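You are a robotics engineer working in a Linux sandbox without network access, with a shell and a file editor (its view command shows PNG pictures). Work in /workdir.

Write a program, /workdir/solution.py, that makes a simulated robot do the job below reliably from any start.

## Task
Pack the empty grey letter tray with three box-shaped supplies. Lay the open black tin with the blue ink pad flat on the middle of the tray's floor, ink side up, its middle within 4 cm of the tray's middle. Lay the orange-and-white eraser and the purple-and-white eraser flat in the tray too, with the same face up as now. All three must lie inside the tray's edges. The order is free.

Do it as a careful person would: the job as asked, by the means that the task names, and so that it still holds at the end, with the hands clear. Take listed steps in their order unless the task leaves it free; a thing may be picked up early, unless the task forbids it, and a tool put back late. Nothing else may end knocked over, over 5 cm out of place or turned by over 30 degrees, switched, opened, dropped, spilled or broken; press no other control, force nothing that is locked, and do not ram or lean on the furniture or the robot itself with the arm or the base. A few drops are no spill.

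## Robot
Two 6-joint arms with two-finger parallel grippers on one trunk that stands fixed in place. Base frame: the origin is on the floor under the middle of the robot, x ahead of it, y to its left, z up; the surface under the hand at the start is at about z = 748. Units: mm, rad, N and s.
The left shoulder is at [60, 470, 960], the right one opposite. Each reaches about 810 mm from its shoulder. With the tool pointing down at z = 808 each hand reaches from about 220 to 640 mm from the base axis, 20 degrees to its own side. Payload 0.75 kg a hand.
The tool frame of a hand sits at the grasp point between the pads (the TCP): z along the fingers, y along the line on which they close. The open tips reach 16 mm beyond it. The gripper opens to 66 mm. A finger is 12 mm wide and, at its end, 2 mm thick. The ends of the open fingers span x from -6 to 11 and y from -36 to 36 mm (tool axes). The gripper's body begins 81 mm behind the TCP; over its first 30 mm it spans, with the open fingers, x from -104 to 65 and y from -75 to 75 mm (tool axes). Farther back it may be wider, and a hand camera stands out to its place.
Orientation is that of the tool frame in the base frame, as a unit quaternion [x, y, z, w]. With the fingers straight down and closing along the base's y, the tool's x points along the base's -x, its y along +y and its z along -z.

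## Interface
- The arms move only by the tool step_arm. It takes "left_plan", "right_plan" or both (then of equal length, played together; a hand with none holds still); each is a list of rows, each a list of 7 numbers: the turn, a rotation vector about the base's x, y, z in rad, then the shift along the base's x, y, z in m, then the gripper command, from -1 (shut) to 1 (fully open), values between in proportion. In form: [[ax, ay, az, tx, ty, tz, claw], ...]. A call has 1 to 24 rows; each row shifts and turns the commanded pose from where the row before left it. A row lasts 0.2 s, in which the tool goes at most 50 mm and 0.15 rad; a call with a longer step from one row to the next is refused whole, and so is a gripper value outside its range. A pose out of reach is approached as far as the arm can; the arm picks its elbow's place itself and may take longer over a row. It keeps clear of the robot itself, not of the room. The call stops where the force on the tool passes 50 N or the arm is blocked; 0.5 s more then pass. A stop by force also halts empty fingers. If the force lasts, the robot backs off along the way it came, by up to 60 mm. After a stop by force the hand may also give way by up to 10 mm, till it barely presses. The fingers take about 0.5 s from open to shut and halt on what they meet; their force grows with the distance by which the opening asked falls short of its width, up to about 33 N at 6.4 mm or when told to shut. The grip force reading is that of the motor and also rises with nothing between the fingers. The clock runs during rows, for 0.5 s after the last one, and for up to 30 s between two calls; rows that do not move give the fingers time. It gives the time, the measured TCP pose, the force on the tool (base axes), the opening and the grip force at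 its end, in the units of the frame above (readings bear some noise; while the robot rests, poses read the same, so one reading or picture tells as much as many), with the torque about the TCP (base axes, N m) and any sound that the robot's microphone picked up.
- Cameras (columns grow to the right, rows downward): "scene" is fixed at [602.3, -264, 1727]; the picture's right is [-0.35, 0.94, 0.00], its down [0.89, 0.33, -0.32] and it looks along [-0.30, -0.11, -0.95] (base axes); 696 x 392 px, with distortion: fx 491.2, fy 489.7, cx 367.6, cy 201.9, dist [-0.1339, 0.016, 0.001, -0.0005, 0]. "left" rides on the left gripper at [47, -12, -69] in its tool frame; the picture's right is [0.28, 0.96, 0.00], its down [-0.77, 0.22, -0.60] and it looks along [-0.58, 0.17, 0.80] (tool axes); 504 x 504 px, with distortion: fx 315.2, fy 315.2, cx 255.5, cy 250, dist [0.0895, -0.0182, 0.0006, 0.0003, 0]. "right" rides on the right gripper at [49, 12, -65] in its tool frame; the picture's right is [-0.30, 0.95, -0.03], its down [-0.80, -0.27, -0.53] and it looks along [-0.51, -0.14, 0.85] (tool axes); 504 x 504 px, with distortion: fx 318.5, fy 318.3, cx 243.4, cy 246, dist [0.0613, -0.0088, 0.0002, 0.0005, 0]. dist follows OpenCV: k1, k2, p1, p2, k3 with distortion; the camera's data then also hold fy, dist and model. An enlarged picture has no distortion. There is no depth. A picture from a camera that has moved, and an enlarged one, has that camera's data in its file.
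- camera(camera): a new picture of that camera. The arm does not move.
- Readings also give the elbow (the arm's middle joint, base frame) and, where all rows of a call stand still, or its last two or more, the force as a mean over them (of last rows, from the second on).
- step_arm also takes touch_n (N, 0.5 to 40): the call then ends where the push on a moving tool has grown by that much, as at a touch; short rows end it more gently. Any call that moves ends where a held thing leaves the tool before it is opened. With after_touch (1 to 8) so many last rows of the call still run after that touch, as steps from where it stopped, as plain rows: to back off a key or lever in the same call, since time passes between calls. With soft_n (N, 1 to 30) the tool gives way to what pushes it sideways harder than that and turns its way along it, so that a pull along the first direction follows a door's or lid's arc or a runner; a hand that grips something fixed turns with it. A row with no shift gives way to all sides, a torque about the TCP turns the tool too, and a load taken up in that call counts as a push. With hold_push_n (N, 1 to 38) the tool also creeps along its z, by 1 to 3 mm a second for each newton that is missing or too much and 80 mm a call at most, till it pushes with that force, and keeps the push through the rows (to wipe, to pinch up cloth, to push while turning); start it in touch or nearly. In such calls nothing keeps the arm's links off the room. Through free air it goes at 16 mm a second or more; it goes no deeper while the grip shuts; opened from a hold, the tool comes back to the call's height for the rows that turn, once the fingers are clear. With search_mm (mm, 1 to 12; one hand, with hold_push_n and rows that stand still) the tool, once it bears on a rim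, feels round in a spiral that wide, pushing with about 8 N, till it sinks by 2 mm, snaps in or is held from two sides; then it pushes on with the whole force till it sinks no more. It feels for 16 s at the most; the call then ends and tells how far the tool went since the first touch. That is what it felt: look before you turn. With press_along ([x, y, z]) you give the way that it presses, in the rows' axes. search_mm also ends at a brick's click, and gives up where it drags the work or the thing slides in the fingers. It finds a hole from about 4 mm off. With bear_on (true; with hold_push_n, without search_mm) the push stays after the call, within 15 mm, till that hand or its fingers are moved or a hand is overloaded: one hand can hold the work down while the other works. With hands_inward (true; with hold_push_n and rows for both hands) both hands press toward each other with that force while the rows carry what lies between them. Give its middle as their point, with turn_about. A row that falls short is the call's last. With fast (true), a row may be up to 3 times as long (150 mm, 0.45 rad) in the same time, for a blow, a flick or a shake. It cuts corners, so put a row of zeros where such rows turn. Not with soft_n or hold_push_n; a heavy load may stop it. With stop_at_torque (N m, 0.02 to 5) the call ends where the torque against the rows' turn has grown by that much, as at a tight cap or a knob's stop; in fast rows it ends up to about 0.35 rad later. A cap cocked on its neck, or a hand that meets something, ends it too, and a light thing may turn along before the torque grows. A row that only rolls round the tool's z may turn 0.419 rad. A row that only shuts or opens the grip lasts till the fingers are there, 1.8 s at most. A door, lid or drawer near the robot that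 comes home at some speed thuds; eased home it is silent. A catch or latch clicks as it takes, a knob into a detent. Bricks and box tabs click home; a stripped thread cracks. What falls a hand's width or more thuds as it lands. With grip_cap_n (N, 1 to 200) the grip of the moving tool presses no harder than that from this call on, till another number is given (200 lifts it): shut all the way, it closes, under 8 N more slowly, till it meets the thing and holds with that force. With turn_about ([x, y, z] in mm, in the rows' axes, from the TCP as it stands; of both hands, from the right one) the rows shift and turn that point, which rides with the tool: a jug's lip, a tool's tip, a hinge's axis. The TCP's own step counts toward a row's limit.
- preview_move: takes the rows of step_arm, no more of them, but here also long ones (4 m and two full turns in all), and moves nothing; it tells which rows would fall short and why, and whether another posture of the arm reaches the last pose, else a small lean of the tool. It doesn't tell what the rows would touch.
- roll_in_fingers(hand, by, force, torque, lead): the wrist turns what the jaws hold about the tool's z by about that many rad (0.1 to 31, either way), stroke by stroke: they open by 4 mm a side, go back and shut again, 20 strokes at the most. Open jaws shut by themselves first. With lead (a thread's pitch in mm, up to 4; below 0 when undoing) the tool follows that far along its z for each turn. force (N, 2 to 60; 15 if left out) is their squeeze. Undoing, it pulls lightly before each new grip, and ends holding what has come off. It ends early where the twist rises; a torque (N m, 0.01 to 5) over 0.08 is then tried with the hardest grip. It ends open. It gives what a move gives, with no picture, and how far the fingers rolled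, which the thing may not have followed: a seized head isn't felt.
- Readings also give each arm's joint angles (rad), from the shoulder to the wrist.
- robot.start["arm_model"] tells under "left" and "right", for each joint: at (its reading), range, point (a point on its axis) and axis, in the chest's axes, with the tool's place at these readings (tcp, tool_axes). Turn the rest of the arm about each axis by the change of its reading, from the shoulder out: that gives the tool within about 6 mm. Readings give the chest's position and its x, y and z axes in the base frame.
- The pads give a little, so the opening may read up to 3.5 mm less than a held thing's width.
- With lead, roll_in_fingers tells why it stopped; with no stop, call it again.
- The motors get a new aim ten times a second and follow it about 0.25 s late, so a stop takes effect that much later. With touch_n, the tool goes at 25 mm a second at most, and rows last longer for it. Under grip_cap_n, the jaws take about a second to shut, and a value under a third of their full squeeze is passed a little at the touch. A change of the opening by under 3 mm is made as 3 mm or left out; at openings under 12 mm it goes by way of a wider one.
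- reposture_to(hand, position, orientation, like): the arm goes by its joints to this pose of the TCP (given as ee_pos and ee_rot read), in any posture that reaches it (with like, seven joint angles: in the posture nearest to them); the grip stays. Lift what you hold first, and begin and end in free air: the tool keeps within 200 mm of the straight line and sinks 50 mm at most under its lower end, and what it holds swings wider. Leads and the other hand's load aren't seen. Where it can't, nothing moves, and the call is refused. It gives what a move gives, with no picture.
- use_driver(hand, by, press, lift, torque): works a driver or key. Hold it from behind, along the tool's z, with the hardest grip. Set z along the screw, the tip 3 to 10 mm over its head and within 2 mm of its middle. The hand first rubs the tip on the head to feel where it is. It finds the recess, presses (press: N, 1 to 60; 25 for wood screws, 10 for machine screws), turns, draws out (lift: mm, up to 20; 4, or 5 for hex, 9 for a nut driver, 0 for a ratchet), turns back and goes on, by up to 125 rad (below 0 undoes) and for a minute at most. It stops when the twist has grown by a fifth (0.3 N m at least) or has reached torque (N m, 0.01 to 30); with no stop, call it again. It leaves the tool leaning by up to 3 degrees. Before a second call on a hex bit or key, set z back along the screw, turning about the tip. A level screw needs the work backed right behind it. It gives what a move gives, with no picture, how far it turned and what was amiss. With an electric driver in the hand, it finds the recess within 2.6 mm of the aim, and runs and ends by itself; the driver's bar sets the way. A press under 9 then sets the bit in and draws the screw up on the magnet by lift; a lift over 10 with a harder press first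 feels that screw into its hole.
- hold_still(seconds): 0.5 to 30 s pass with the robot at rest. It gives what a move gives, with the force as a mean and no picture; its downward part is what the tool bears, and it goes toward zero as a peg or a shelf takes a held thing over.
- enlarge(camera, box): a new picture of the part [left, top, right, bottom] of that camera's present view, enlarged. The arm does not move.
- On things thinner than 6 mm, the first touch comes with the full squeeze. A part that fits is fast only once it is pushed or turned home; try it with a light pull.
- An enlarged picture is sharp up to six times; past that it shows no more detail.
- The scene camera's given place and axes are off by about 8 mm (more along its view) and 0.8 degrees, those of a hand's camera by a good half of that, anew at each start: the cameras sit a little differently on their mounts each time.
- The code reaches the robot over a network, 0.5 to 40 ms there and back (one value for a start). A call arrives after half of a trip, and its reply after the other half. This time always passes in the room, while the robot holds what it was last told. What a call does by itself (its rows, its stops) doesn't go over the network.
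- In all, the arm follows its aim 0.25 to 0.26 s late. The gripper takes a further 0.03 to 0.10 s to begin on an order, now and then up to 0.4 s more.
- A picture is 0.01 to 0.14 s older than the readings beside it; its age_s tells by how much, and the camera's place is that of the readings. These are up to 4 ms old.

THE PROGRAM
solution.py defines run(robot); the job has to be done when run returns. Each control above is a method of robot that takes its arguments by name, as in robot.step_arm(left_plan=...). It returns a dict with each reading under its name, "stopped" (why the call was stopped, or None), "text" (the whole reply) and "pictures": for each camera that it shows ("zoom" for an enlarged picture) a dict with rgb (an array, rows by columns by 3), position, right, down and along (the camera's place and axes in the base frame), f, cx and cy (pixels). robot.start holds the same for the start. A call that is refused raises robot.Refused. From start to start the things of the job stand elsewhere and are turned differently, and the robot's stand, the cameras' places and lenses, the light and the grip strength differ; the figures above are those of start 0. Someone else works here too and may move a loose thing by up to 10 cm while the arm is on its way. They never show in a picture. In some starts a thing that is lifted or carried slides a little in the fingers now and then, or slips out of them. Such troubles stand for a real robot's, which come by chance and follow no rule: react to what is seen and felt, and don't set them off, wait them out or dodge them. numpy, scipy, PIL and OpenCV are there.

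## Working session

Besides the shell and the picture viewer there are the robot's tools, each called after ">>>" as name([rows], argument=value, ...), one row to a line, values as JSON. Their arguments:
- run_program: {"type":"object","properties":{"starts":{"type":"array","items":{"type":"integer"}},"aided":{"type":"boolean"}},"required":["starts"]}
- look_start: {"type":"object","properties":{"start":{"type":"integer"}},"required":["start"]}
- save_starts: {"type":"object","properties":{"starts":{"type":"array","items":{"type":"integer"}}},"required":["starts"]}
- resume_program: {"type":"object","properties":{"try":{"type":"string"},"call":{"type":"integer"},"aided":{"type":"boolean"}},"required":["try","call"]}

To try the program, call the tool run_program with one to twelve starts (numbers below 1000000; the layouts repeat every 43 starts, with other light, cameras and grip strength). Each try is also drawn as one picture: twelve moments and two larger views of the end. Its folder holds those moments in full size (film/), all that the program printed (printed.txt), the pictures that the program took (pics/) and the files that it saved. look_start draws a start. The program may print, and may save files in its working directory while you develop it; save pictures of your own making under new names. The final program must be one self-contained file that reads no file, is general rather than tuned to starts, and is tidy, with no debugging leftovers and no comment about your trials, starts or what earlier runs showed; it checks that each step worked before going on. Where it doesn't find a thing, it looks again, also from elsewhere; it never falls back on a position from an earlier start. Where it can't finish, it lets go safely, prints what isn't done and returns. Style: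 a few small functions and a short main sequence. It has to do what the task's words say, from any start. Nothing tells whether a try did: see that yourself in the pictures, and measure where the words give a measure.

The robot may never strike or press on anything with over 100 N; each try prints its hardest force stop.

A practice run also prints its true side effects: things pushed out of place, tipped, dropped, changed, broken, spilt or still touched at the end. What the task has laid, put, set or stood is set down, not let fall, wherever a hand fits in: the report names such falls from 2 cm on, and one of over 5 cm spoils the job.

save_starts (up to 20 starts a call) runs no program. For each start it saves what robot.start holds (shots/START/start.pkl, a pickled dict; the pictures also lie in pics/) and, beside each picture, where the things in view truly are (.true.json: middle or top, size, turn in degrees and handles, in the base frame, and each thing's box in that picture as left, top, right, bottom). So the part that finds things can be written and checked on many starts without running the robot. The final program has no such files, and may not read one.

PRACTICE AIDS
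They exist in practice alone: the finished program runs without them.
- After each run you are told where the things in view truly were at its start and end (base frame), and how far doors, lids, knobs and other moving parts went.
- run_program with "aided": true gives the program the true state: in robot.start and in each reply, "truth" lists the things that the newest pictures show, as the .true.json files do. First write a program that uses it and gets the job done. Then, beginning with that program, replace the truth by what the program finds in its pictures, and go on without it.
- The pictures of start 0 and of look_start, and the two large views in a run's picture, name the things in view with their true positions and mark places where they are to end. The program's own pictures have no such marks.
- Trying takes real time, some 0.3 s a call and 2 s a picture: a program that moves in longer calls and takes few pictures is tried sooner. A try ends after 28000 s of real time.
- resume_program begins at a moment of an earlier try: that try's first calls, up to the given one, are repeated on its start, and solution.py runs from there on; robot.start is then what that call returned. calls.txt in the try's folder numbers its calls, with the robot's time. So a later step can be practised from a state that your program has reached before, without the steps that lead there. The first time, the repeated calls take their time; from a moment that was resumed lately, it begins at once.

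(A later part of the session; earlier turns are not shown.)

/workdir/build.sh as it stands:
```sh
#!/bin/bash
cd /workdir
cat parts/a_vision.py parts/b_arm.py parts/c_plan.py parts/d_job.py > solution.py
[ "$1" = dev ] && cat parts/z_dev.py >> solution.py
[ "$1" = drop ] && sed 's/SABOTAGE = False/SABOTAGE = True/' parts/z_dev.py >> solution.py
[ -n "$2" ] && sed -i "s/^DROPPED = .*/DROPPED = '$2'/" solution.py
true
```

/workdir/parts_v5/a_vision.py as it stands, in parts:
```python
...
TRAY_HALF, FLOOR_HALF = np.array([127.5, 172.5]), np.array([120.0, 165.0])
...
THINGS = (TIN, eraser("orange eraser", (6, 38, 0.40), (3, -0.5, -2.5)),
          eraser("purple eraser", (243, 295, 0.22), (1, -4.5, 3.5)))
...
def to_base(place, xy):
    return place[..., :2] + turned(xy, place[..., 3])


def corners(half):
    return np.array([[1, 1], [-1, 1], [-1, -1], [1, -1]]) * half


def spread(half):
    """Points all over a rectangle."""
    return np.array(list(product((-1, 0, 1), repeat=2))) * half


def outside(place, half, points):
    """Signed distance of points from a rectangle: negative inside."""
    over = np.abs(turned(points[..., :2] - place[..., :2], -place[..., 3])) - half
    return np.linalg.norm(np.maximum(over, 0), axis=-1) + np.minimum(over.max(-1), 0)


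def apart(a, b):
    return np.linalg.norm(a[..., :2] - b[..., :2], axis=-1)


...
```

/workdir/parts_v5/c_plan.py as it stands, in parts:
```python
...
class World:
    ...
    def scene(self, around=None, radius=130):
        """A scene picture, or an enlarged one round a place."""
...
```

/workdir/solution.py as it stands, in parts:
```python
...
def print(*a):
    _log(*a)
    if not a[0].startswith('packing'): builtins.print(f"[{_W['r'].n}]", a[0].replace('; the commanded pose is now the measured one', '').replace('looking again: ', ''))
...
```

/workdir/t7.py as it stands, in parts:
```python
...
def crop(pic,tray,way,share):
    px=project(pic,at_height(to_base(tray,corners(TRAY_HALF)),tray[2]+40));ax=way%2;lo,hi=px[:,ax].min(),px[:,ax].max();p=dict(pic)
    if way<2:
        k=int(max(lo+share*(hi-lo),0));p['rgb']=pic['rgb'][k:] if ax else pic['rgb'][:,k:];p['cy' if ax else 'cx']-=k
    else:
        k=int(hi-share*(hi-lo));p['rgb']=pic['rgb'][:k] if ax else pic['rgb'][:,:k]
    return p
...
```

>>> run_program(starts=[175,180,181,184,186,187,191,195,200,176,178,199])

```text
start 175: the program ran to its end; ended at 300 s after 267 calls; force stops 0; side effects: none; picture: runs/032_start175/film.png
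truly, at the start (base frame, mm): ink pad middle [342.0, -355.0, 766.0], turned 74.0 degrees; out tray top [526.0, -56.0, 762.0], turned 91.0 degrees; eraser middle [366.0, 160.0, 764.0], turned 24.0 degrees; eraser middle [661.0, -286.0, 764.0], turned 96.0 degrees; out tray middle [526.0, -56.0, 791.0], turned 91.0 degrees
truly, at the end (base frame, mm): ink pad middle [509.0, -60.0, 770.0], turned -176.0 degrees; out tray top [519.0, -54.0, 762.0], turned 91.0 degrees; eraser middle [392.0, 7.0, 768.0], turned 73.0 degrees; eraser middle [619.0, -110.0, 768.0], turned 10.0 degrees; computer mouse middle [445.0, -980.0, 777.0], turned -91.0 degrees
truly, parts that move: window monitor screen turns from 0 (shut) to 15 (open) degrees: 9 at the start, 9 to 9 on the way, 9 at the end
[12] it is not where it was expected
[153] stopped in row 6 (right hand): the held thing left the tool
[183] stopped in row 6 (right hand): the held thing left the tool
[212] stopped in row 5 (right hand): the held thing left the tool
[267] all three lie in the tray

start 180: the program ran to its end; ended at 274 s after 247 calls; force stops 0; side effects: none; picture: runs/032_start180/film.png
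truly, at the start (base frame, mm): ink pad middle [256.0, -263.0, 749.0], turned 105.0 degrees; out tray top [420.0, 65.0, 745.0], turned -94.0 degrees; eraser middle [523.0, -102.0, 747.0], turned -11.0 degrees; eraser middle [262.0, 320.0, 747.0], turned -123.0 degrees; out tray middle [420.0, 65.0, 774.0], turned -94.0 degrees
truly, at the end (base frame, mm): ink pad middle [415.0, 62.0, 753.0], turned -64.0 degrees; out tray top [420.0, 65.0, 745.0], turned -94.0 degrees; eraser middle [299.0, 2.0, 751.0], turned -69.0 degrees; eraser middle [317.0, 145.0, 751.0], turned 121.0 degrees; computer mouse middle [497.0, -874.0, 760.0], turned -85.0 degrees; report page middle [634.0, 738.0, 742.0], its own corners [[491.0, 850.0, 742.0], [481.0, 640.0, 742.0], [777.0, 626.0, 742.0], [788.0, 835.0, 743.0]], 100% lying open; report page middle [636.0, 741.0, 742.0], its own corners [[492.0, 853.0, 742.0], [483.0, 643.0, 742.0], [779.0, 630.0, 742.0], [789.0, 840.0, 742.0]], 100% lying open; report page middle [638.0, 739.0, 742.0], its own corners [[497.0, 855.0, 742.0], [482.0, 645.0, 743.0], [778.0, 624.0, 742.0], [793.0, 834.0, 743.0]], 100% lying open; report page middle [641.0, 736.0, 743.0], its own corners [[499.0, 851.0, 743.0], [486.0, 641.0, 743.0], [782.0, 622.0, 742.0], [796.0, 831.0, 743.0]], 100% lying open
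[39] it is not in the fingers
[72] slide ink pa gap 90 [42. 43.]
[179] it is not where it was expected
[209] slide purple gap 70 [40.  0.]
[247] all three lie in the tray

start 181: the program ran to its end; ended at 190 s after 169 calls; force stops 0; side effects: none; picture: runs/032_start181/film.png
truly, at the start (base frame, mm): ink pad middle [438.0, -248.0, 754.0], turned -54.0 degrees; out tray top [521.0, 50.0, 750.0], turned -102.0 degrees; eraser middle [389.0, 270.0, 752.0], turned 95.0 degrees; eraser middle [612.0, -151.0, 752.0], turned 66.0 degrees; out tray middle [521.0, 50.0, 779.0], turned -102.0 degrees
truly, at the end (base frame, mm): ink pad middle [518.0, 36.0, 758.0], turned 165.0 degrees; out tray top [521.0, 50.0, 750.0], turned -102.0 degrees; eraser middle [425.0, 113.0, 756.0], turned 83.0 degrees; eraser middle [408.0, 24.0, 756.0], turned 77.0 degrees; computer mouse middle [586.0, -796.0, 765.0], turned -129.0 degrees
[169] all three lie in the tray

start 184: the program ran to its end; ended at 179 s after 170 calls; force stops 0; side effects: none; picture: runs/032_start184/film.png
truly, at the start (base frame, mm): ink pad middle [602.0, -191.0, 757.0], turned -88.0 degrees; out tray top [424.0, 92.0, 753.0], turned -99.0 degrees; eraser middle [550.0, -88.0, 755.0], turned 180.0 degrees; eraser middle [420.0, 258.0, 755.0], turned 172.0 degrees; out tray middle [424.0, 92.0, 782.0], turned -99.0 degrees
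truly, at the end (base frame, mm): ink pad middle [425.0, 85.0, 761.0], turned -12.0 degrees; out tray top [424.0, 92.0, 753.0], turned -99.0 degrees; eraser middle [309.0, 91.0, 759.0], turned -99.0 degrees; eraser middle [326.0, 175.0, 759.0], turned 174.0 degrees
[170] all three lie in the tray

start 186: the program ran to its end; ended at 175 s after 166 calls; force stops 0; side effects: none; picture: runs/032_start186/film.png
truly, at the start (base frame, mm): ink pad middle [572.0, -324.0, 760.0], turned -60.0 degrees; out tray top [385.0, -20.0, 756.0], turned -2.0 degrees; eraser middle [482.0, 252.0, 758.0], turned -25.0 degrees; eraser middle [643.0, -89.0, 758.0], turned -30.0 degrees; out tray middle [385.0, -20.0, 784.0], turned -2.0 degrees
truly, at the end (base frame, mm): ink pad middle [388.0, -22.0, 764.0], turned -32.0 degrees; out tray top [385.0, -20.0, 756.0], turned -2.0 degrees; eraser middle [319.0, 92.0, 762.0], turned -95.0 degrees; eraser middle [461.0, -141.0, 762.0], turned -47.0 degrees; computer mouse middle [542.0, -899.0, 771.0], turned -85.0 degrees
truly, parts that move: window monitor minus button slides from 0 (shut) to 2 (open) mm: -0 at the start, -0 to -0 on the way, -0 at the end; window monitor plus button slides from 0 (shut) to 2 (open) mm: -0 at the start, -0 to -0 on the way, -0 at the end; window monitor input button slides from 0 (shut) to 2 (open) mm: -0 at the start, -0 to -0 on the way, -0 at the end; window monitor power button slides from 0 (shut) to 2 (open) mm: -0 at the start, -0 to -0 on the way, -0 at the end; window monitor screen turns from 0 (shut) to 15 (open) degrees: 9 at the start, 9 to 9 on the way, 9 at the end
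[166] all three lie in the tray

start 187: the program ran to its end; ended at 185 s after 166 calls; force stops 0; side effects: none; picture: runs/032_start187/film.png
truly, at the start (base frame, mm): ink pad middle [487.0, -245.0, 762.0], turned -114.0 degrees; out tray top [382.0, -27.0, 758.0], turned -79.0 degrees; eraser middle [495.0, 241.0, 760.0], turned -88.0 degrees; eraser middle [646.0, -231.0, 760.0], turned -62.0 degrees; out tray middle [382.0, -27.0, 786.0], turned -79.0 degrees
truly, at the end (base frame, mm): ink pad middle [374.0, -35.0, 766.0], turned -173.0 degrees; out tray top [382.0, -27.0, 758.0], turned -79.0 degrees; eraser middle [265.0, 1.0, 764.0], turned -79.0 degrees; eraser middle [485.0, -61.0, 764.0], turned 5.0 degrees; report page middle [624.0, 735.0, 755.0], its own corners [[469.0, 830.0, 755.0], [482.0, 621.0, 755.0], [778.0, 639.0, 754.0], [765.0, 849.0, 755.0]], 100% lying open; report page middle [625.0, 738.0, 754.0], its own corners [[469.0, 833.0, 754.0], [484.0, 623.0, 755.0], [780.0, 643.0, 754.0], [766.0, 853.0, 755.0]], 100% lying open; report page middle [627.0, 736.0, 755.0], its own corners [[474.0, 835.0, 755.0], [483.0, 625.0, 755.0], [780.0, 638.0, 755.0], [771.0, 847.0, 755.0]], 100% lying open; report page middle [630.0, 734.0, 755.0], its own corners [[477.0, 832.0, 755.0], [487.0, 622.0, 756.0], [783.0, 636.0, 755.0], [774.0, 846.0, 756.0]], 100% lying open; computer mouse middle [602.0, -849.0, 773.0], turned -77.0 degrees
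[166] all three lie in the tray

start 191: the program ran to its end; ended at 200 s after 185 calls; force stops 0; side effects: none; picture: runs/032_start191/film.png
truly, at the start (base frame, mm): ink pad middle [383.0, -285.0, 761.0], turned -18.0 degrees; out tray top [396.0, 97.0, 757.0], turned -92.0 degrees; eraser middle [519.0, -218.0, 759.0], turned -52.0 degrees; eraser middle [295.0, 274.0, 759.0], turned 168.0 degrees; out tray middle [396.0, 97.0, 785.0], turned -92.0 degrees
truly, at the end (base frame, mm): ink pad middle [408.0, 85.0, 765.0], turned 163.0 degrees; out tray top [396.0, 97.0, 757.0], turned -92.0 degrees; eraser middle [286.0, 67.0, 763.0], turned -94.0 degrees; eraser middle [301.0, 162.0, 763.0], turned 90.0 degrees; computer mouse middle [480.0, -870.0, 772.0], turned -68.0 degrees
[146] slide purple gap 95 [20.  0.]
[185] all three lie in the tray

start 195: the program ran to its end; ended at 217 s after 192 calls; force stops 0; side effects: none; picture: runs/032_start195/film.png
truly, at the start (base frame, mm): ink pad middle [385.0, -422.0, 759.0], turned 27.0 degrees; out tray top [409.0, -143.0, 755.0], turned 173.0 degrees; eraser middle [640.0, -219.0, 757.0], turned 71.0 degrees; eraser middle [546.0, 67.0, 757.0], turned -131.0 degrees; out tray middle [409.0, -143.0, 783.0], turned 173.0 degrees
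truly, at the end (base frame, mm): ink pad middle [411.0, -151.0, 763.0], turned -101.0 degrees; out tray top [409.0, -143.0, 755.0], turned 173.0 degrees; eraser middle [445.0, -34.0, 761.0], turned 80.0 degrees; eraser middle [371.0, -35.0, 761.0], turned -1.0 degrees
truly, parts that move: window monitor screen turns from 0 (shut) to 15 (open) degrees: 9 at the start, 9 to 9 on the way, 9 at the end
[18] it is not under the hand
[192] all three lie in the tray

start 200: the program ran to its end; ended at 192 s after 177 calls; force stops 0; side effects: none; picture: runs/032_start200/film.png
truly, at the start (base frame, mm): ink pad middle [414.0, -272.0, 767.0], turned 107.0 degrees; out tray top [445.0, -42.0, 763.0], turned -84.0 degrees; eraser middle [598.0, -207.0, 764.0], turned -87.0 degrees; eraser middle [371.0, 122.0, 764.0], turned -32.0 degrees; out tray middle [445.0, -42.0, 791.0], turned -84.0 degrees
truly, at the end (base frame, mm): ink pad middle [443.0, -48.0, 771.0], turned 62.0 degrees; out tray top [445.0, -42.0, 763.0], turned -84.0 degrees; eraser middle [350.0, -112.0, 768.0], turned 4.0 degrees; eraser middle [311.0, -6.0, 768.0], turned -91.0 degrees
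[177] all three lie in the tray

start 176: the program ran to its end; ended at 187 s after 177 calls; force stops 0; side effects: none; picture: runs/032_start176/film.png
truly, at the start (base frame, mm): ink pad middle [413.0, -150.0, 758.0], turned 21.0 degrees; out tray top [445.0, 141.0, 754.0], turned -84.0 degrees; eraser middle [395.0, 314.0, 755.0], turned 173.0 degrees; eraser middle [531.0, -48.0, 755.0], turned -116.0 degrees; out tray middle [445.0, 141.0, 782.0], turned -84.0 degrees
truly, at the end (base frame, mm): ink pad middle [451.0, 145.0, 762.0], turned 81.0 degrees; out tray top [445.0, 141.0, 754.0], turned -84.0 degrees; eraser middle [324.0, 193.0, 759.0], turned 95.0 degrees; eraser middle [341.0, 81.0, 759.0], turned -89.0 degrees; computer mouse middle [616.0, -783.0, 769.0], turned -79.0 degrees; report page middle [637.0, 767.0, 750.0], its own corners [[483.0, 863.0, 750.0], [495.0, 654.0, 751.0], [791.0, 671.0, 750.0], [779.0, 880.0, 751.0]], 100% lying open; report page middle [640.0, 769.0, 751.0], its own corners [[488.0, 868.0, 751.0], [495.0, 658.0, 751.0], [792.0, 669.0, 750.0], [785.0, 879.0, 751.0]], 100% lying open; report page middle [643.0, 766.0, 751.0], its own corners [[491.0, 865.0, 751.0], [499.0, 655.0, 751.0], [796.0, 667.0, 751.0], [787.0, 877.0, 751.0]], 100% lying open
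[177] all three lie in the tray

start 178: the program ran to its end; ended at 183 s after 167 calls; force stops 0; side effects: none; picture: runs/032_start178/film.png
truly, at the start (base frame, mm): ink pad middle [356.0, -290.0, 757.0], turned -131.0 degrees; out tray top [389.0, 38.0, 753.0], turned -103.0 degrees; eraser middle [430.0, 212.0, 755.0], turned 96.0 degrees; eraser middle [651.0, -229.0, 755.0], turned 91.0 degrees; out tray middle [389.0, 38.0, 781.0], turned -103.0 degrees
truly, at the end (base frame, mm): ink pad middle [380.0, 30.0, 761.0], turned 166.0 degrees; out tray top [389.0, 37.0, 753.0], turned -103.0 degrees; eraser middle [288.0, 108.0, 759.0], turned 80.0 degrees; eraser middle [487.0, 0.0, 759.0], turned 47.0 degrees; computer mouse middle [432.0, -929.0, 768.0], turned -91.0 degrees; keyboard middle [615.0, -777.0, 762.0], turned -42.0 degrees
truly, parts that move: window monitor screen turns from 0 (shut) to 15 (open) degrees: 9 at the start, 9 to 9 on the way, 9 at the end
[167] all three lie in the tray

start 199: the program ran to its end; ended at 197 s after 179 calls; force stops 0; side effects: none; picture: runs/032_start199/film.png
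truly, at the start (base frame, mm): ink pad middle [508.0, -315.0, 751.0], turned -11.0 degrees; out tray top [535.0, -30.0, 747.0], turned 108.0 degrees; eraser middle [716.0, -250.0, 749.0], turned 2.0 degrees; eraser middle [328.0, 220.0, 749.0], turned 172.0 degrees; out tray middle [535.0, -30.0, 776.0], turned 108.0 degrees
truly, at the end (base frame, mm): ink pad middle [540.0, -49.0, 755.0], turned -44.0 degrees; out tray top [535.0, -30.0, 747.0], turned 108.0 degrees; eraser middle [466.0, 20.0, 753.0], turned 32.0 degrees; eraser middle [399.0, -9.0, 753.0], turned 109.0 degrees; report page middle [620.0, 792.0, 744.0], its own corners [[466.0, 887.0, 744.0], [478.0, 678.0, 744.0], [775.0, 696.0, 744.0], [762.0, 906.0, 744.0]], 100% lying open; report page middle [624.0, 794.0, 744.0], its own corners [[471.0, 892.0, 744.0], [479.0, 683.0, 745.0], [776.0, 695.0, 744.0], [768.0, 904.0, 745.0]], 100% lying open; report page middle [627.0, 791.0, 744.0], its own corners [[474.0, 889.0, 745.0], [483.0, 679.0, 745.0], [780.0, 693.0, 744.0], [770.0, 903.0, 745.0]], 100% lying open
truly, parts that move: window monitor power button slides from 0 (shut) to 2 (open) mm: -0 at the start, -0 to -0 on the way, -0 at the end; window monitor input button slides from 0 (shut) to 2 (open) mm: -0 at the start, -0 to -0 on the way, -0 at the end; window monitor plus button slides from 0 (shut) to 2 (open) mm: -0 at the start, -0 to -0 on the way, -0 at the end; window monitor minus button slides from 0 (shut) to 2 (open) mm: -0 at the start, -0 to -0 on the way, -0 at the end
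[12] it is not under the hand
[179] all three lie in the tray
```

```bash
cd /workdir; cat > chk.py <<'E'
import sys,numpy as np,glob
from PIL import Image,ImageDraw
exec(open('parts/a_vision.py').read())
run=sys.argv[1];ims=[]
for l in sys.stdin:
    v=np.array(l.split(),float); s=int(v[0]); P=v[1:].reshape(4,4); P[:,3]=np.radians(P[:,3]); tin,tray,a,b=P
    things=list(zip(THINGS,(tin,a,b)))
    gaps=[round(-outside(tray,FLOOR_HALF,to_base(p,corners(t.half))).max()) for t,p in things]
    mutual=min(outside(q,u.half,to_base(p,spread(t.half))).min() for t,p in things for u,q in things if u is not t)
    print(s,'tin off %.0f'%apart(tin,tray),'wall gaps',gaps,'between %.0f'%mutual,'mid heights',[int(p[2]-tray[2]) for t,p in things])
    z=sorted(glob.glob(f'runs/{run}_start{s}/pics/*zoom*.png'))[-4:]
    row=Image.new('RGB',(480,160))
    for k,(f,box) in enumerate(((z[0],(152,0,544,392)),(z[2],(278,126,418,266)),(z[3],(278,126,418,266)))):
        i=Image.open(f).convert('RGB'); sc=i.width/696; row.paste(i.crop([int(c*sc) for c in box]).resize((160,160),Image.LANCZOS).point(lambda x:255*(x/255)**.7),(160*k,0))
    ImageDraw.Draw(row).text((3,3),str(s),fill=(255,0,0)); ims.append(row)
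M=Image.new('RGB',(1440,160*((len(ims)+2)//3)))
for k,i in enumerate(ims): M.paste(i,(480*(k%3),160*(k//3)))
M.save('/tmp/a.png')
E
python3 chk.py 032 <<'E'
175 509 -60 770 -176 519 -54 762 91 392 7 768 73 619 -110 768 10
180 415 62 753 -64 420 65 745 -94 299 2 751 -69 317 145 751 121
181 518 36 758 165 521 50 750 -102 425 113 756 83 408 24 756 77
184 425 85 761 -12 424 92 753 -99 309 91 759 -99 326 175 759 174
186 388 -22 764 -32 385 -20 756 -2 319 92 762 -95 461 -141 762 -47
187 374 -35 766 -173 382 -27 758 -79 265 1 764 -79 485 -61 764 5
191 408 85 765 163 396 97 757 -92 286 67 763 -94 301 162 763 90
195 411 -151 763 -101 409 -143 755 173 445 -34 761 80 371 -35 761 -1
200 443 -48 771 62 445 -42 763 -84 350 -112 768 4 311 -6 768 -91
176 451 145 762 81 445 141 754 -84 324 193 759 95 341 81 759 -89
178 380 30 761 166 389 37 753 -103 288 108 759 80 487 0 759 47
199 540 -49 755 -44 535 -30 747 108 466 20 753 32 399 -9 753 109
E
./build.sh; cp solution.py final_v2.py; awk 'length>120{print FILENAME": "FNR": "length}' solution.py; python3 -m pyflakes solution.py 2>&1 | head; diff final_v1.py solution.py | grep -c '^[<>]'; wc -l solution.py; timeout 400 python3 smoke.py | tail -2
```

```text
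175 tin off 12 wall gaps [39, 19, 34] between 19 mid heights [8, 6, 6]
180 tin off 6 wall gaps [33, 16, 16] between 31 mid heights [8, 6, 6]
181 tin off 14 wall gaps [31, 44, 40] between 28 mid heights [8, 6, 6]
184 tin off 7 wall gaps [38, 41, 24] between 29 mid heights [8, 6, 6]
186 tin off 4 wall gaps [33, 24, 10] between 37 mid heights [8, 6, 6]
187 tin off 11 wall gaps [38, 39, 38] between 21 mid heights [8, 6, 6]
191 tin off 17 wall gaps [25, 44, 27] between 33 mid heights [8, 6, 6]
195 tin off 8 wall gaps [41, 21, 37] between 29 mid heights [8, 6, 6]
200 tin off 6 wall gaps [28, 32, 21] between 19 mid heights [8, 5, 5]
176 tin off 7 wall gaps [45, 24, 39] between 20 mid heights [8, 5, 5]
178 tin off 11 wall gaps [38, 38, 36] between 31 mid heights [8, 6, 6]
199 tin off 20 wall gaps [18, 33, 27] between 28 mid heights [8, 6, 6]
python3.13: No module named pyflakes
99
1033 solution.py
3/0: 4 all three lie in the tray; 1/1: 29 not done: orange eraser; 8/2: 22 all three lie in the tray; 12/3: 38 not done: orange eraser, purple eraser; 5/4: 4 all three lie in the tray; 9/5: 25 all three lie in the tray; 14/6: 31 not done: orange eraser; 0/7: 35 not done: orange eraser
```

View /tmp/a.png

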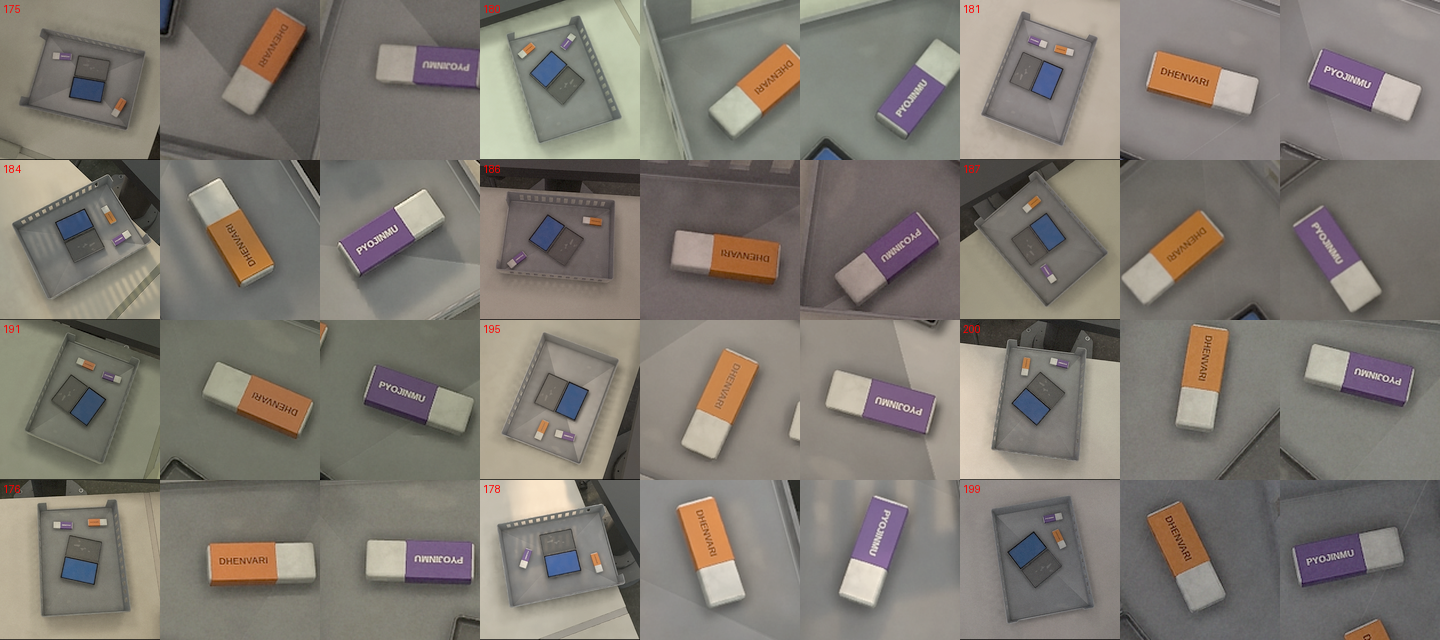

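>>> run_program(starts=[30,31,32,33,34,35,36,37,38,39])

```text
start 30: the program ran to its end; ended at 190 s after 180 calls; force stops 0; side effects: none; picture: runs/033_start30/film.png
truly, at the start (base frame, mm): ink pad middle [376.0, -304.0, 751.0], turned -148.0 degrees; out tray top [355.0, 93.0, 747.0], turned -87.0 degrees; eraser middle [556.0, -53.0, 749.0], turned 160.0 degrees; eraser middle [252.0, 266.0, 749.0], turned 121.0 degrees; out tray middle [355.0, 93.0, 776.0], turned -87.0 degrees; keyboard middle [782.0, -636.0, 756.0], turned -42.0 degrees; computer mouse middle [484.0, -838.0, 762.0], turned -81.0 degrees
truly, at the end (base frame, mm): ink pad middle [357.0, 98.0, 755.0], turned -175.0 degrees; out tray top [355.0, 93.0, 747.0], turned -87.0 degrees; eraser middle [256.0, 48.0, 753.0], turned -72.0 degrees; eraser middle [454.0, 151.0, 753.0], turned 94.0 degrees; computer mouse middle [484.0, -838.0, 762.0], turned -81.0 degrees
truly, parts that move: window monitor minus button slides from 0 (shut) to 2 (open) mm: -0 at the start, -0 to -0 on the way, -0 at the end
packing the ink pad
packing the orange eraser
packing the purple eraser
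all three lie in the tray

start 31: the program ran to its end; ended at 226 s after 215 calls; force stops 0; side effects: none; picture: runs/033_start31/film.png
truly, at the start (base frame, mm): ink pad middle [352.0, -340.0, 752.0], turned -87.0 degrees; out tray top [423.0, -38.0, 748.0], turned -81.0 degrees; eraser middle [295.0, 221.0, 750.0], turned 91.0 degrees; eraser middle [488.0, -245.0, 750.0], turned 144.0 degrees; out tray middle [423.0, -38.0, 777.0], turned -81.0 degrees
truly, at the end (base frame, mm): ink pad middle [418.0, -44.0, 756.0], turned 8.0 degrees; out tray top [425.0, -38.0, 748.0], turned -80.0 degrees; eraser middle [314.0, 11.0, 754.0], turned 94.0 degrees; eraser middle [522.0, -66.0, 754.0], turned 8.0 degrees
packing the ink pad
looking again: it is not under the hand
packing the ink pad
packing the orange eraser
packing the purple eraser
all three lie in the tray

start 32: the program ran to its end; ended at 192 s after 181 calls; force stops 0; side effects: none; picture: runs/033_start32/film.png
truly, at the start (base frame, mm): ink pad middle [380.0, -182.0, 761.0], turned 108.0 degrees; out tray top [447.0, 58.0, 757.0], turned 100.0 degrees; eraser middle [345.0, 271.0, 759.0], turned 161.0 degrees; eraser middle [551.0, -138.0, 759.0], turned -131.0 degrees; out tray middle [447.0, 58.0, 786.0], turned 100.0 degrees
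truly, at the end (base frame, mm): ink pad middle [455.0, 57.0, 765.0], turned 101.0 degrees; out tray top [447.0, 59.0, 757.0], turned 100.0 degrees; eraser middle [324.0, 99.0, 763.0], turned 90.0 degrees; eraser middle [343.0, 3.0, 763.0], turned -79.0 degrees; report page middle [588.0, 807.0, 754.0], its own corners [[434.0, 904.0, 754.0], [445.0, 695.0, 754.0], [742.0, 710.0, 754.0], [731.0, 919.0, 754.0]], 100% lying open; computer mouse middle [569.0, -857.0, 772.0], turned -79.0 degrees; report page middle [589.0, 811.0, 753.0], its own corners [[435.0, 907.0, 754.0], [447.0, 697.0, 754.0], [743.0, 714.0, 753.0], [731.0, 924.0, 754.0]], 100% lying open; report page middle [591.0, 809.0, 754.0], its own corners [[440.0, 909.0, 754.0], [446.0, 699.0, 755.0], [743.0, 708.0, 754.0], [737.0, 918.0, 755.0]], 100% lying open; report page middle [595.0, 806.0, 754.0], its own corners [[442.0, 906.0, 755.0], [450.0, 696.0, 755.0], [747.0, 706.0, 754.0], [739.0, 916.0, 755.0]], 100% lying open
packing the ink pad
packing the orange eraser
packing the purple eraser
all three lie in the tray

start 33: the program ran to its end; ended at 175 s after 173 calls; force stops 0; side effects: none; picture: runs/033_start33/film.png
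truly, at the start (base frame, mm): ink pad middle [374.0, -393.0, 764.0], turned 165.0 degrees; out tray top [402.0, -44.0, 760.0], turned 179.0 degrees; eraser middle [592.0, -321.0, 762.0], turned -138.0 degrees; eraser middle [375.0, 253.0, 762.0], turned -21.0 degrees; out tray middle [402.0, -44.0, 789.0], turned 179.0 degrees
truly, at the end (base frame, mm): ink pad middle [402.0, -57.0, 768.0], turned -145.0 degrees; out tray top [402.0, -44.0, 760.0], turned 179.0 degrees; eraser middle [338.0, -160.0, 766.0], turned -83.0 degrees; eraser middle [333.0, 70.0, 766.0], turned -5.0 degrees; computer mouse middle [468.0, -941.0, 775.0], turned -136.0 degrees
packing the ink pad
packing the orange eraser
packing the purple eraser
all three lie in the tray

start 34: the program ran to its end; ended at 234 s after 209 calls; force stops 0; side effects: none; picture: runs/033_start34/film.png
truly, at the start (base frame, mm): ink pad middle [291.0, -184.0, 761.0], turned -159.0 degrees; out tray top [372.0, 112.0, 757.0], turned -94.0 degrees; eraser middle [242.0, 313.0, 759.0], turned 23.0 degrees; eraser middle [484.0, -291.0, 759.0], turned -49.0 degrees; out tray middle [372.0, 112.0, 785.0], turned -94.0 degrees
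truly, at the end (base frame, mm): ink pad middle [372.0, 110.0, 765.0], turned 161.0 degrees; out tray top [372.0, 112.0, 757.0], turned -94.0 degrees; eraser middle [265.0, 134.0, 763.0], turned 66.0 degrees; eraser middle [256.0, 32.0, 763.0], turned -96.0 degrees; computer mouse middle [383.0, -874.0, 772.0], turned -85.0 degrees
packing the ink pad
packing the orange eraser
packing the purple eraser
looking again: it is not under the hand
packing the purple eraser
all three lie in the tray

start 35: the program ran to its end; ended at 226 s after 207 calls; force stops 0; side effects: none; picture: runs/033_start35/film.png
truly, at the start (base frame, mm): ink pad middle [382.0, -543.0, 753.0], turned -139.0 degrees; out tray top [399.0, -150.0, 749.0], turned 101.0 degrees; eraser middle [608.0, -371.0, 750.0], turned 72.0 degrees; eraser middle [482.0, 49.0, 750.0], turned -170.0 degrees; out tray middle [399.0, -150.0, 777.0], turned 101.0 degrees
truly, at the end (base frame, mm): ink pad middle [401.0, -158.0, 757.0], turned -171.0 degrees; out tray top [399.0, -150.0, 749.0], turned 101.0 degrees; eraser middle [510.0, -172.0, 754.0], turned 9.0 degrees; eraser middle [291.0, -143.0, 754.0], turned 97.0 degrees
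truly, parts that move: window monitor plus button slides from 0 (shut) to 2 (open) mm: -0 at the start, -0 to -0 on the way, -0 at the end
packing the ink pad
looking again: stopped in row 6 (right hand): the held thing left the tool; the commanded pose is now the measured one
packing the ink pad
packing the orange eraser
packing the purple eraser
all three lie in the tray

start 36: the program ran to its end; ended at 201 s after 187 calls; force stops 0; side effects: none; picture: runs/033_start36/film.png
truly, at the start (base frame, mm): ink pad middle [334.0, -348.0, 762.0], turned 176.0 degrees; out tray top [526.0, -22.0, 758.0], turned -8.0 degrees; eraser middle [266.0, 187.0, 759.0], turned -115.0 degrees; eraser middle [581.0, -285.0, 759.0], turned -78.0 degrees; out tray middle [526.0, -22.0, 786.0], turned -8.0 degrees
truly, at the end (base frame, mm): ink pad middle [525.0, -32.0, 766.0], turned 124.0 degrees; out tray top [526.0, -23.0, 758.0], turned -8.0 degrees; eraser middle [481.0, 100.0, 763.0], turned -93.0 degrees; eraser middle [563.0, -132.0, 763.0], turned 167.0 degrees; computer mouse middle [468.0, -966.0, 773.0], turned -87.0 degrees
truly, parts that move: window monitor minus button slides from 0 (shut) to 2 (open) mm: -0 at the start, -0 to -0 on the way, -0 at the end; window monitor plus button slides from 0 (shut) to 2 (open) mm: -0 at the start, -0 to -0 on the way, -0 at the end; window monitor input button slides from 0 (shut) to 2 (open) mm: -0 at the start, -0 to -0 on the way, -0 at the end; window monitor power button slides from 0 (shut) to 2 (open) mm: -0 at the start, -0 to -0 on the way, -0 at the end
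packing the ink pad
packing the orange eraser
packing the purple eraser
all three lie in the tray

start 37: the program ran to its end; ended at 209 s after 188 calls; force stops 0; side effects: none; picture: runs/033_start37/film.png
truly, at the start (base frame, mm): ink pad middle [371.0, -229.0, 754.0], turned 7.0 degrees; out tray top [476.0, 39.0, 750.0], turned -96.0 degrees; eraser middle [595.0, -315.0, 751.0], turned 40.0 degrees; eraser middle [519.0, 219.0, 751.0], turned 122.0 degrees; out tray middle [476.0, 39.0, 778.0], turned -96.0 degrees
truly, at the end (base frame, mm): ink pad middle [497.0, 46.0, 758.0], turned 163.0 degrees; out tray top [476.0, 39.0, 750.0], turned -96.0 degrees; eraser middle [380.0, 23.0, 755.0], turned 67.0 degrees; eraser middle [407.0, 118.0, 755.0], turned -119.0 degrees; computer mouse middle [540.0, -908.0, 765.0], turned -86.0 degrees
truly, parts that move: window monitor input button slides from 0 (shut) to 2 (open) mm: -0 at the start, -0 to -0 on the way, -0 at the end; window monitor plus button slides from 0 (shut) to 2 (open) mm: -0 at the start, -0 to -0 on the way, -0 at the end; window monitor minus button slides from 0 (shut) to 2 (open) mm: -0 at the start, -0 to -0 on the way, -0 at the end
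packing the ink pad
looking again: it is not where it was expected
packing the ink pad
packing the orange eraser
packing the purple eraser
all three lie in the tray

start 38: the program ran to its end; ended at 217 s after 210 calls; force stops 0; side effects: none; picture: runs/033_start38/film.png
truly, at the start (base frame, mm): ink pad middle [409.0, -320.0, 761.0], turned 168.0 degrees; out tray top [426.0, 67.0, 757.0], turned -9.0 degrees; eraser middle [649.0, -167.0, 759.0], turned -86.0 degrees; eraser middle [305.0, 305.0, 759.0], turned -176.0 degrees; out tray middle [426.0, 67.0, 785.0], turned -9.0 degrees
truly, at the end (base frame, mm): ink pad middle [429.0, 59.0, 765.0], turned -156.0 degrees; out tray top [426.0, 67.0, 757.0], turned -9.0 degrees; eraser middle [336.0, 4.0, 763.0], turned -82.0 degrees; eraser middle [369.0, 183.0, 763.0], turned 175.0 degrees; computer mouse middle [471.0, -850.0, 772.0], turned -88.0 degrees
truly, parts that move: window monitor screen turns from 0 (shut) to 15 (open) degrees: 9 at the start, 9 to 9 on the way, 9 at the end
packing the ink pad
packing the orange eraser
looking again: it is not where it was expected
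packing the orange eraser
packing the purple eraser
all three lie in the tray

start 39: the program ran to its end; ended at 240 s after 229 calls; force stops 0; side effects: none; picture: runs/033_start39/film.png
truly, at the start (base frame, mm): ink pad middle [442.0, -235.0, 749.0], turned 92.0 degrees; out tray top [570.0, 139.0, 745.0], turned 100.0 degrees; eraser middle [679.0, -194.0, 747.0], turned 115.0 degrees; eraser middle [411.0, 299.0, 747.0], turned 158.0 degrees; out tray middle [570.0, 139.0, 774.0], turned 100.0 degrees
truly, at the end (base frame, mm): ink pad middle [442.0, -235.0, 749.0], turned 92.0 degrees; out tray top [569.0, 139.0, 745.0], turned 100.0 degrees; eraser middle [487.0, 64.0, 751.0], turned -123.0 degrees; eraser middle [449.0, 184.0, 751.0], turned -169.0 degrees
truly, parts that move: window monitor minus button slides from 0 (shut) to 2 (open) mm: -0 at the start, -0 to -0 on the way, -0 at the end; window monitor plus button slides from 0 (shut) to 2 (open) mm: -0 at the start, -0 to -0 on the way, -0 at the end; window monitor input button slides from 0 (shut) to 2 (open) mm: -0 at the start, -0 to -0 on the way, -0 at the end
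packing the ink pad
looking again: no safe grasp is within reach
packing the ink pad
looking again: no safe grasp is within reach
packing the ink pad
looking again: no safe grasp is within reach
packing the ink pad
looking again: no safe grasp is within reach
packing the ink pad
looking again: no safe grasp is within reach
packing the ink pad
looking again: no safe grasp is within reach
packing the ink pad
looking again: no safe grasp is within reach
packing the ink pad
looking again: no safe grasp is within reach
packing the ink pad
looking again: no safe grasp is within reach
packing the ink pad
looking again: no safe grasp is within reach
packing the orange eraser
looking again: stopped in row 6 (right hand): the held thing left the tool; the commanded pose is now the measured one
packing the orange eraser
looking again: stopped in row 6 (right hand): the held thing left the tool; the commanded pose is now the measured one
packing the orange eraser
packing the purple eraser
not done: ink pad
```

>>> save_starts(starts=[30,31,32,33,34,35,36,37,38,39])

```text
shots/30: start.pkl, pics/000_scene.true.json, pics/000_right.true.json, pics/000_left.true.json
shots/31: start.pkl, pics/000_scene.true.json, pics/000_right.true.json, pics/000_left.true.json
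shots/32: start.pkl, pics/000_scene.true.json, pics/000_right.true.json, pics/000_left.true.json
shots/33: start.pkl, pics/000_scene.true.json, pics/000_right.true.json, pics/000_left.true.json
shots/34: start.pkl, pics/000_scene.true.json, pics/000_right.true.json, pics/000_left.true.json
shots/35: start.pkl, pics/000_scene.true.json, pics/000_right.true.json, pics/000_left.true.json
shots/36: start.pkl, pics/000_scene.true.json, pics/000_right.true.json, pics/000_left.true.json
shots/37: start.pkl, pics/000_scene.true.json, pics/000_right.true.json, pics/000_left.true.json
shots/38: start.pkl, pics/000_scene.true.json, pics/000_right.true.json, pics/000_left.true.json
shots/39: start.pkl, pics/000_scene.true.json, pics/000_right.true.json, pics/000_left.true.json
```

```bash
cd /workdir; python3 chk.py 033 <<'E'
30 357 98 755 -175 355 93 747 -87 256 48 753 -72 454 151 753 94
31 418 -44 756 8 425 -38 748 -80 314 11 754 94 522 -66 754 8
32 455 57 765 101 447 59 757 100 324 99 763 90 343 3 763 -79
33 402 -57 768 -145 402 -44 760 179 338 -160 766 -83 333 70 766 -5
34 372 110 765 161 372 112 757 -94 265 134 763 66 256 32 763 -96
35 401 -158 757 -171 399 -150 749 101 510 -172 754 9 291 -143 754 97
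36 525 -32 766 124 526 -23 758 -8 481 100 763 -93 563 -132 763 167
37 497 46 758 163 476 39 750 -96 380 23 755 67 407 118 755 -119
38 429 59 765 -156 426 67 757 -9 336 4 763 -82 369 183 763 175
39 442 -235 749 92 569 139 745 100 487 64 751 -123 449 184 751 -169
E
python3 - <<'E'
from PIL import Image
import glob
M=Image.open('/tmp/a.png'); i=Image.open(sorted(glob.glob('runs/033_start39/pics/*scene.png'))[0])
N=Image.new('RGB',(1440,480+392)); N.paste(M,(0,0)); N.paste(i,(600,480)); N.save('/tmp/a.png')
E
python3 tp.py 30 31 32 33 34 35 36 37 38 39
```

```text
30 tin off 5 wall gaps [41, 45, 36] between 32 mid heights [8, 6, 6]
31 tin off 9 wall gaps [41, 20, 43] between 14 mid heights [8, 6, 6]
32 tin off 8 wall gaps [60, 27, 41] between 34 mid heights [8, 6, 6]
33 tin off 13 wall gaps [33, 16, 17] between 32 mid heights [8, 6, 6]
34 tin off 2 wall gaps [34, 36, 1] between 26 mid heights [8, 6, 6]
35 tin off 8 wall gaps [38, 29, 47] between 19 mid heights [8, 5, 5]
36 tin off 9 wall gaps [29, 18, 36] between 19 mid heights [8, 5, 5]
37 tin off 22 wall gaps [30, 52, 16] between 35 mid heights [8, 5, 5]
38 tin off 9 wall gaps [30, 21, 14] between 33 mid heights [8, 6, 6]
39 tin off 395 wall gaps [-291, 30, 23] between 84 mid heights [4, 6, 6]
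30 | Ir 54,28 p8 r0 t0 c2,5 | Or -16,0 p22 r14 t109 c15,6 | Pl 16,0 p0 r-7 t114 c2,4
31 | Ir -54,28 p0 r0 t0 c0,3 | Ol -4,0 p0 r0 t121 c0,7 | Pr -4,0 p0 r0 t121 c1,7
32 | Ir -54,28 p16 r0 t10 c1,7 | Ol -4,0 p0 r0 t114 c0,5 | Pr 16,0 p8 r0 t121 c1,9
33 | Ir 54,28 p0 r0 t0 c0,3 | Or -4,0 p-8 r0 t121 c2,8 | Pl -4,0 p0 r0 t121 c0,6
34 | Ir 54,28 p22 r0 t0 c1,6 | Ol 16,0 p-8 r0 t114 c3,3 | Pr 16,0 p0 r0 t121 c1,12
35 | Ir -54,28 p-8 r0 t0 c1,3 | Or -4,0 p0 r-7 t121 c0,4 | Pl -4,0 p28 r-7 t106 c3,9
36 | Ir -54,28 p22 r0 t0 c1,4 | Ol -4,0 p-8 r0 t121 c0,6 | Pr -4,0 p22 r0 t121 c3,6
37 | Ir 54,28 p16 r0 t0 c1,6 | Or 16,0 p16 r0 t109 c0,9 | Pl 16,0 p0 r0 t121 c1,4
38 | Ir 54,28 p16 r0 t0 c1,5 | Or -16,0 p28 r-14 t121 c4,9 | Pl 16,0 p0 r0 t121 c2,5
39 | NONE | Or -2,0 p40 r7 t95 c5,28 | Pl 16,0 p0 r-7 t121 c2,3
```

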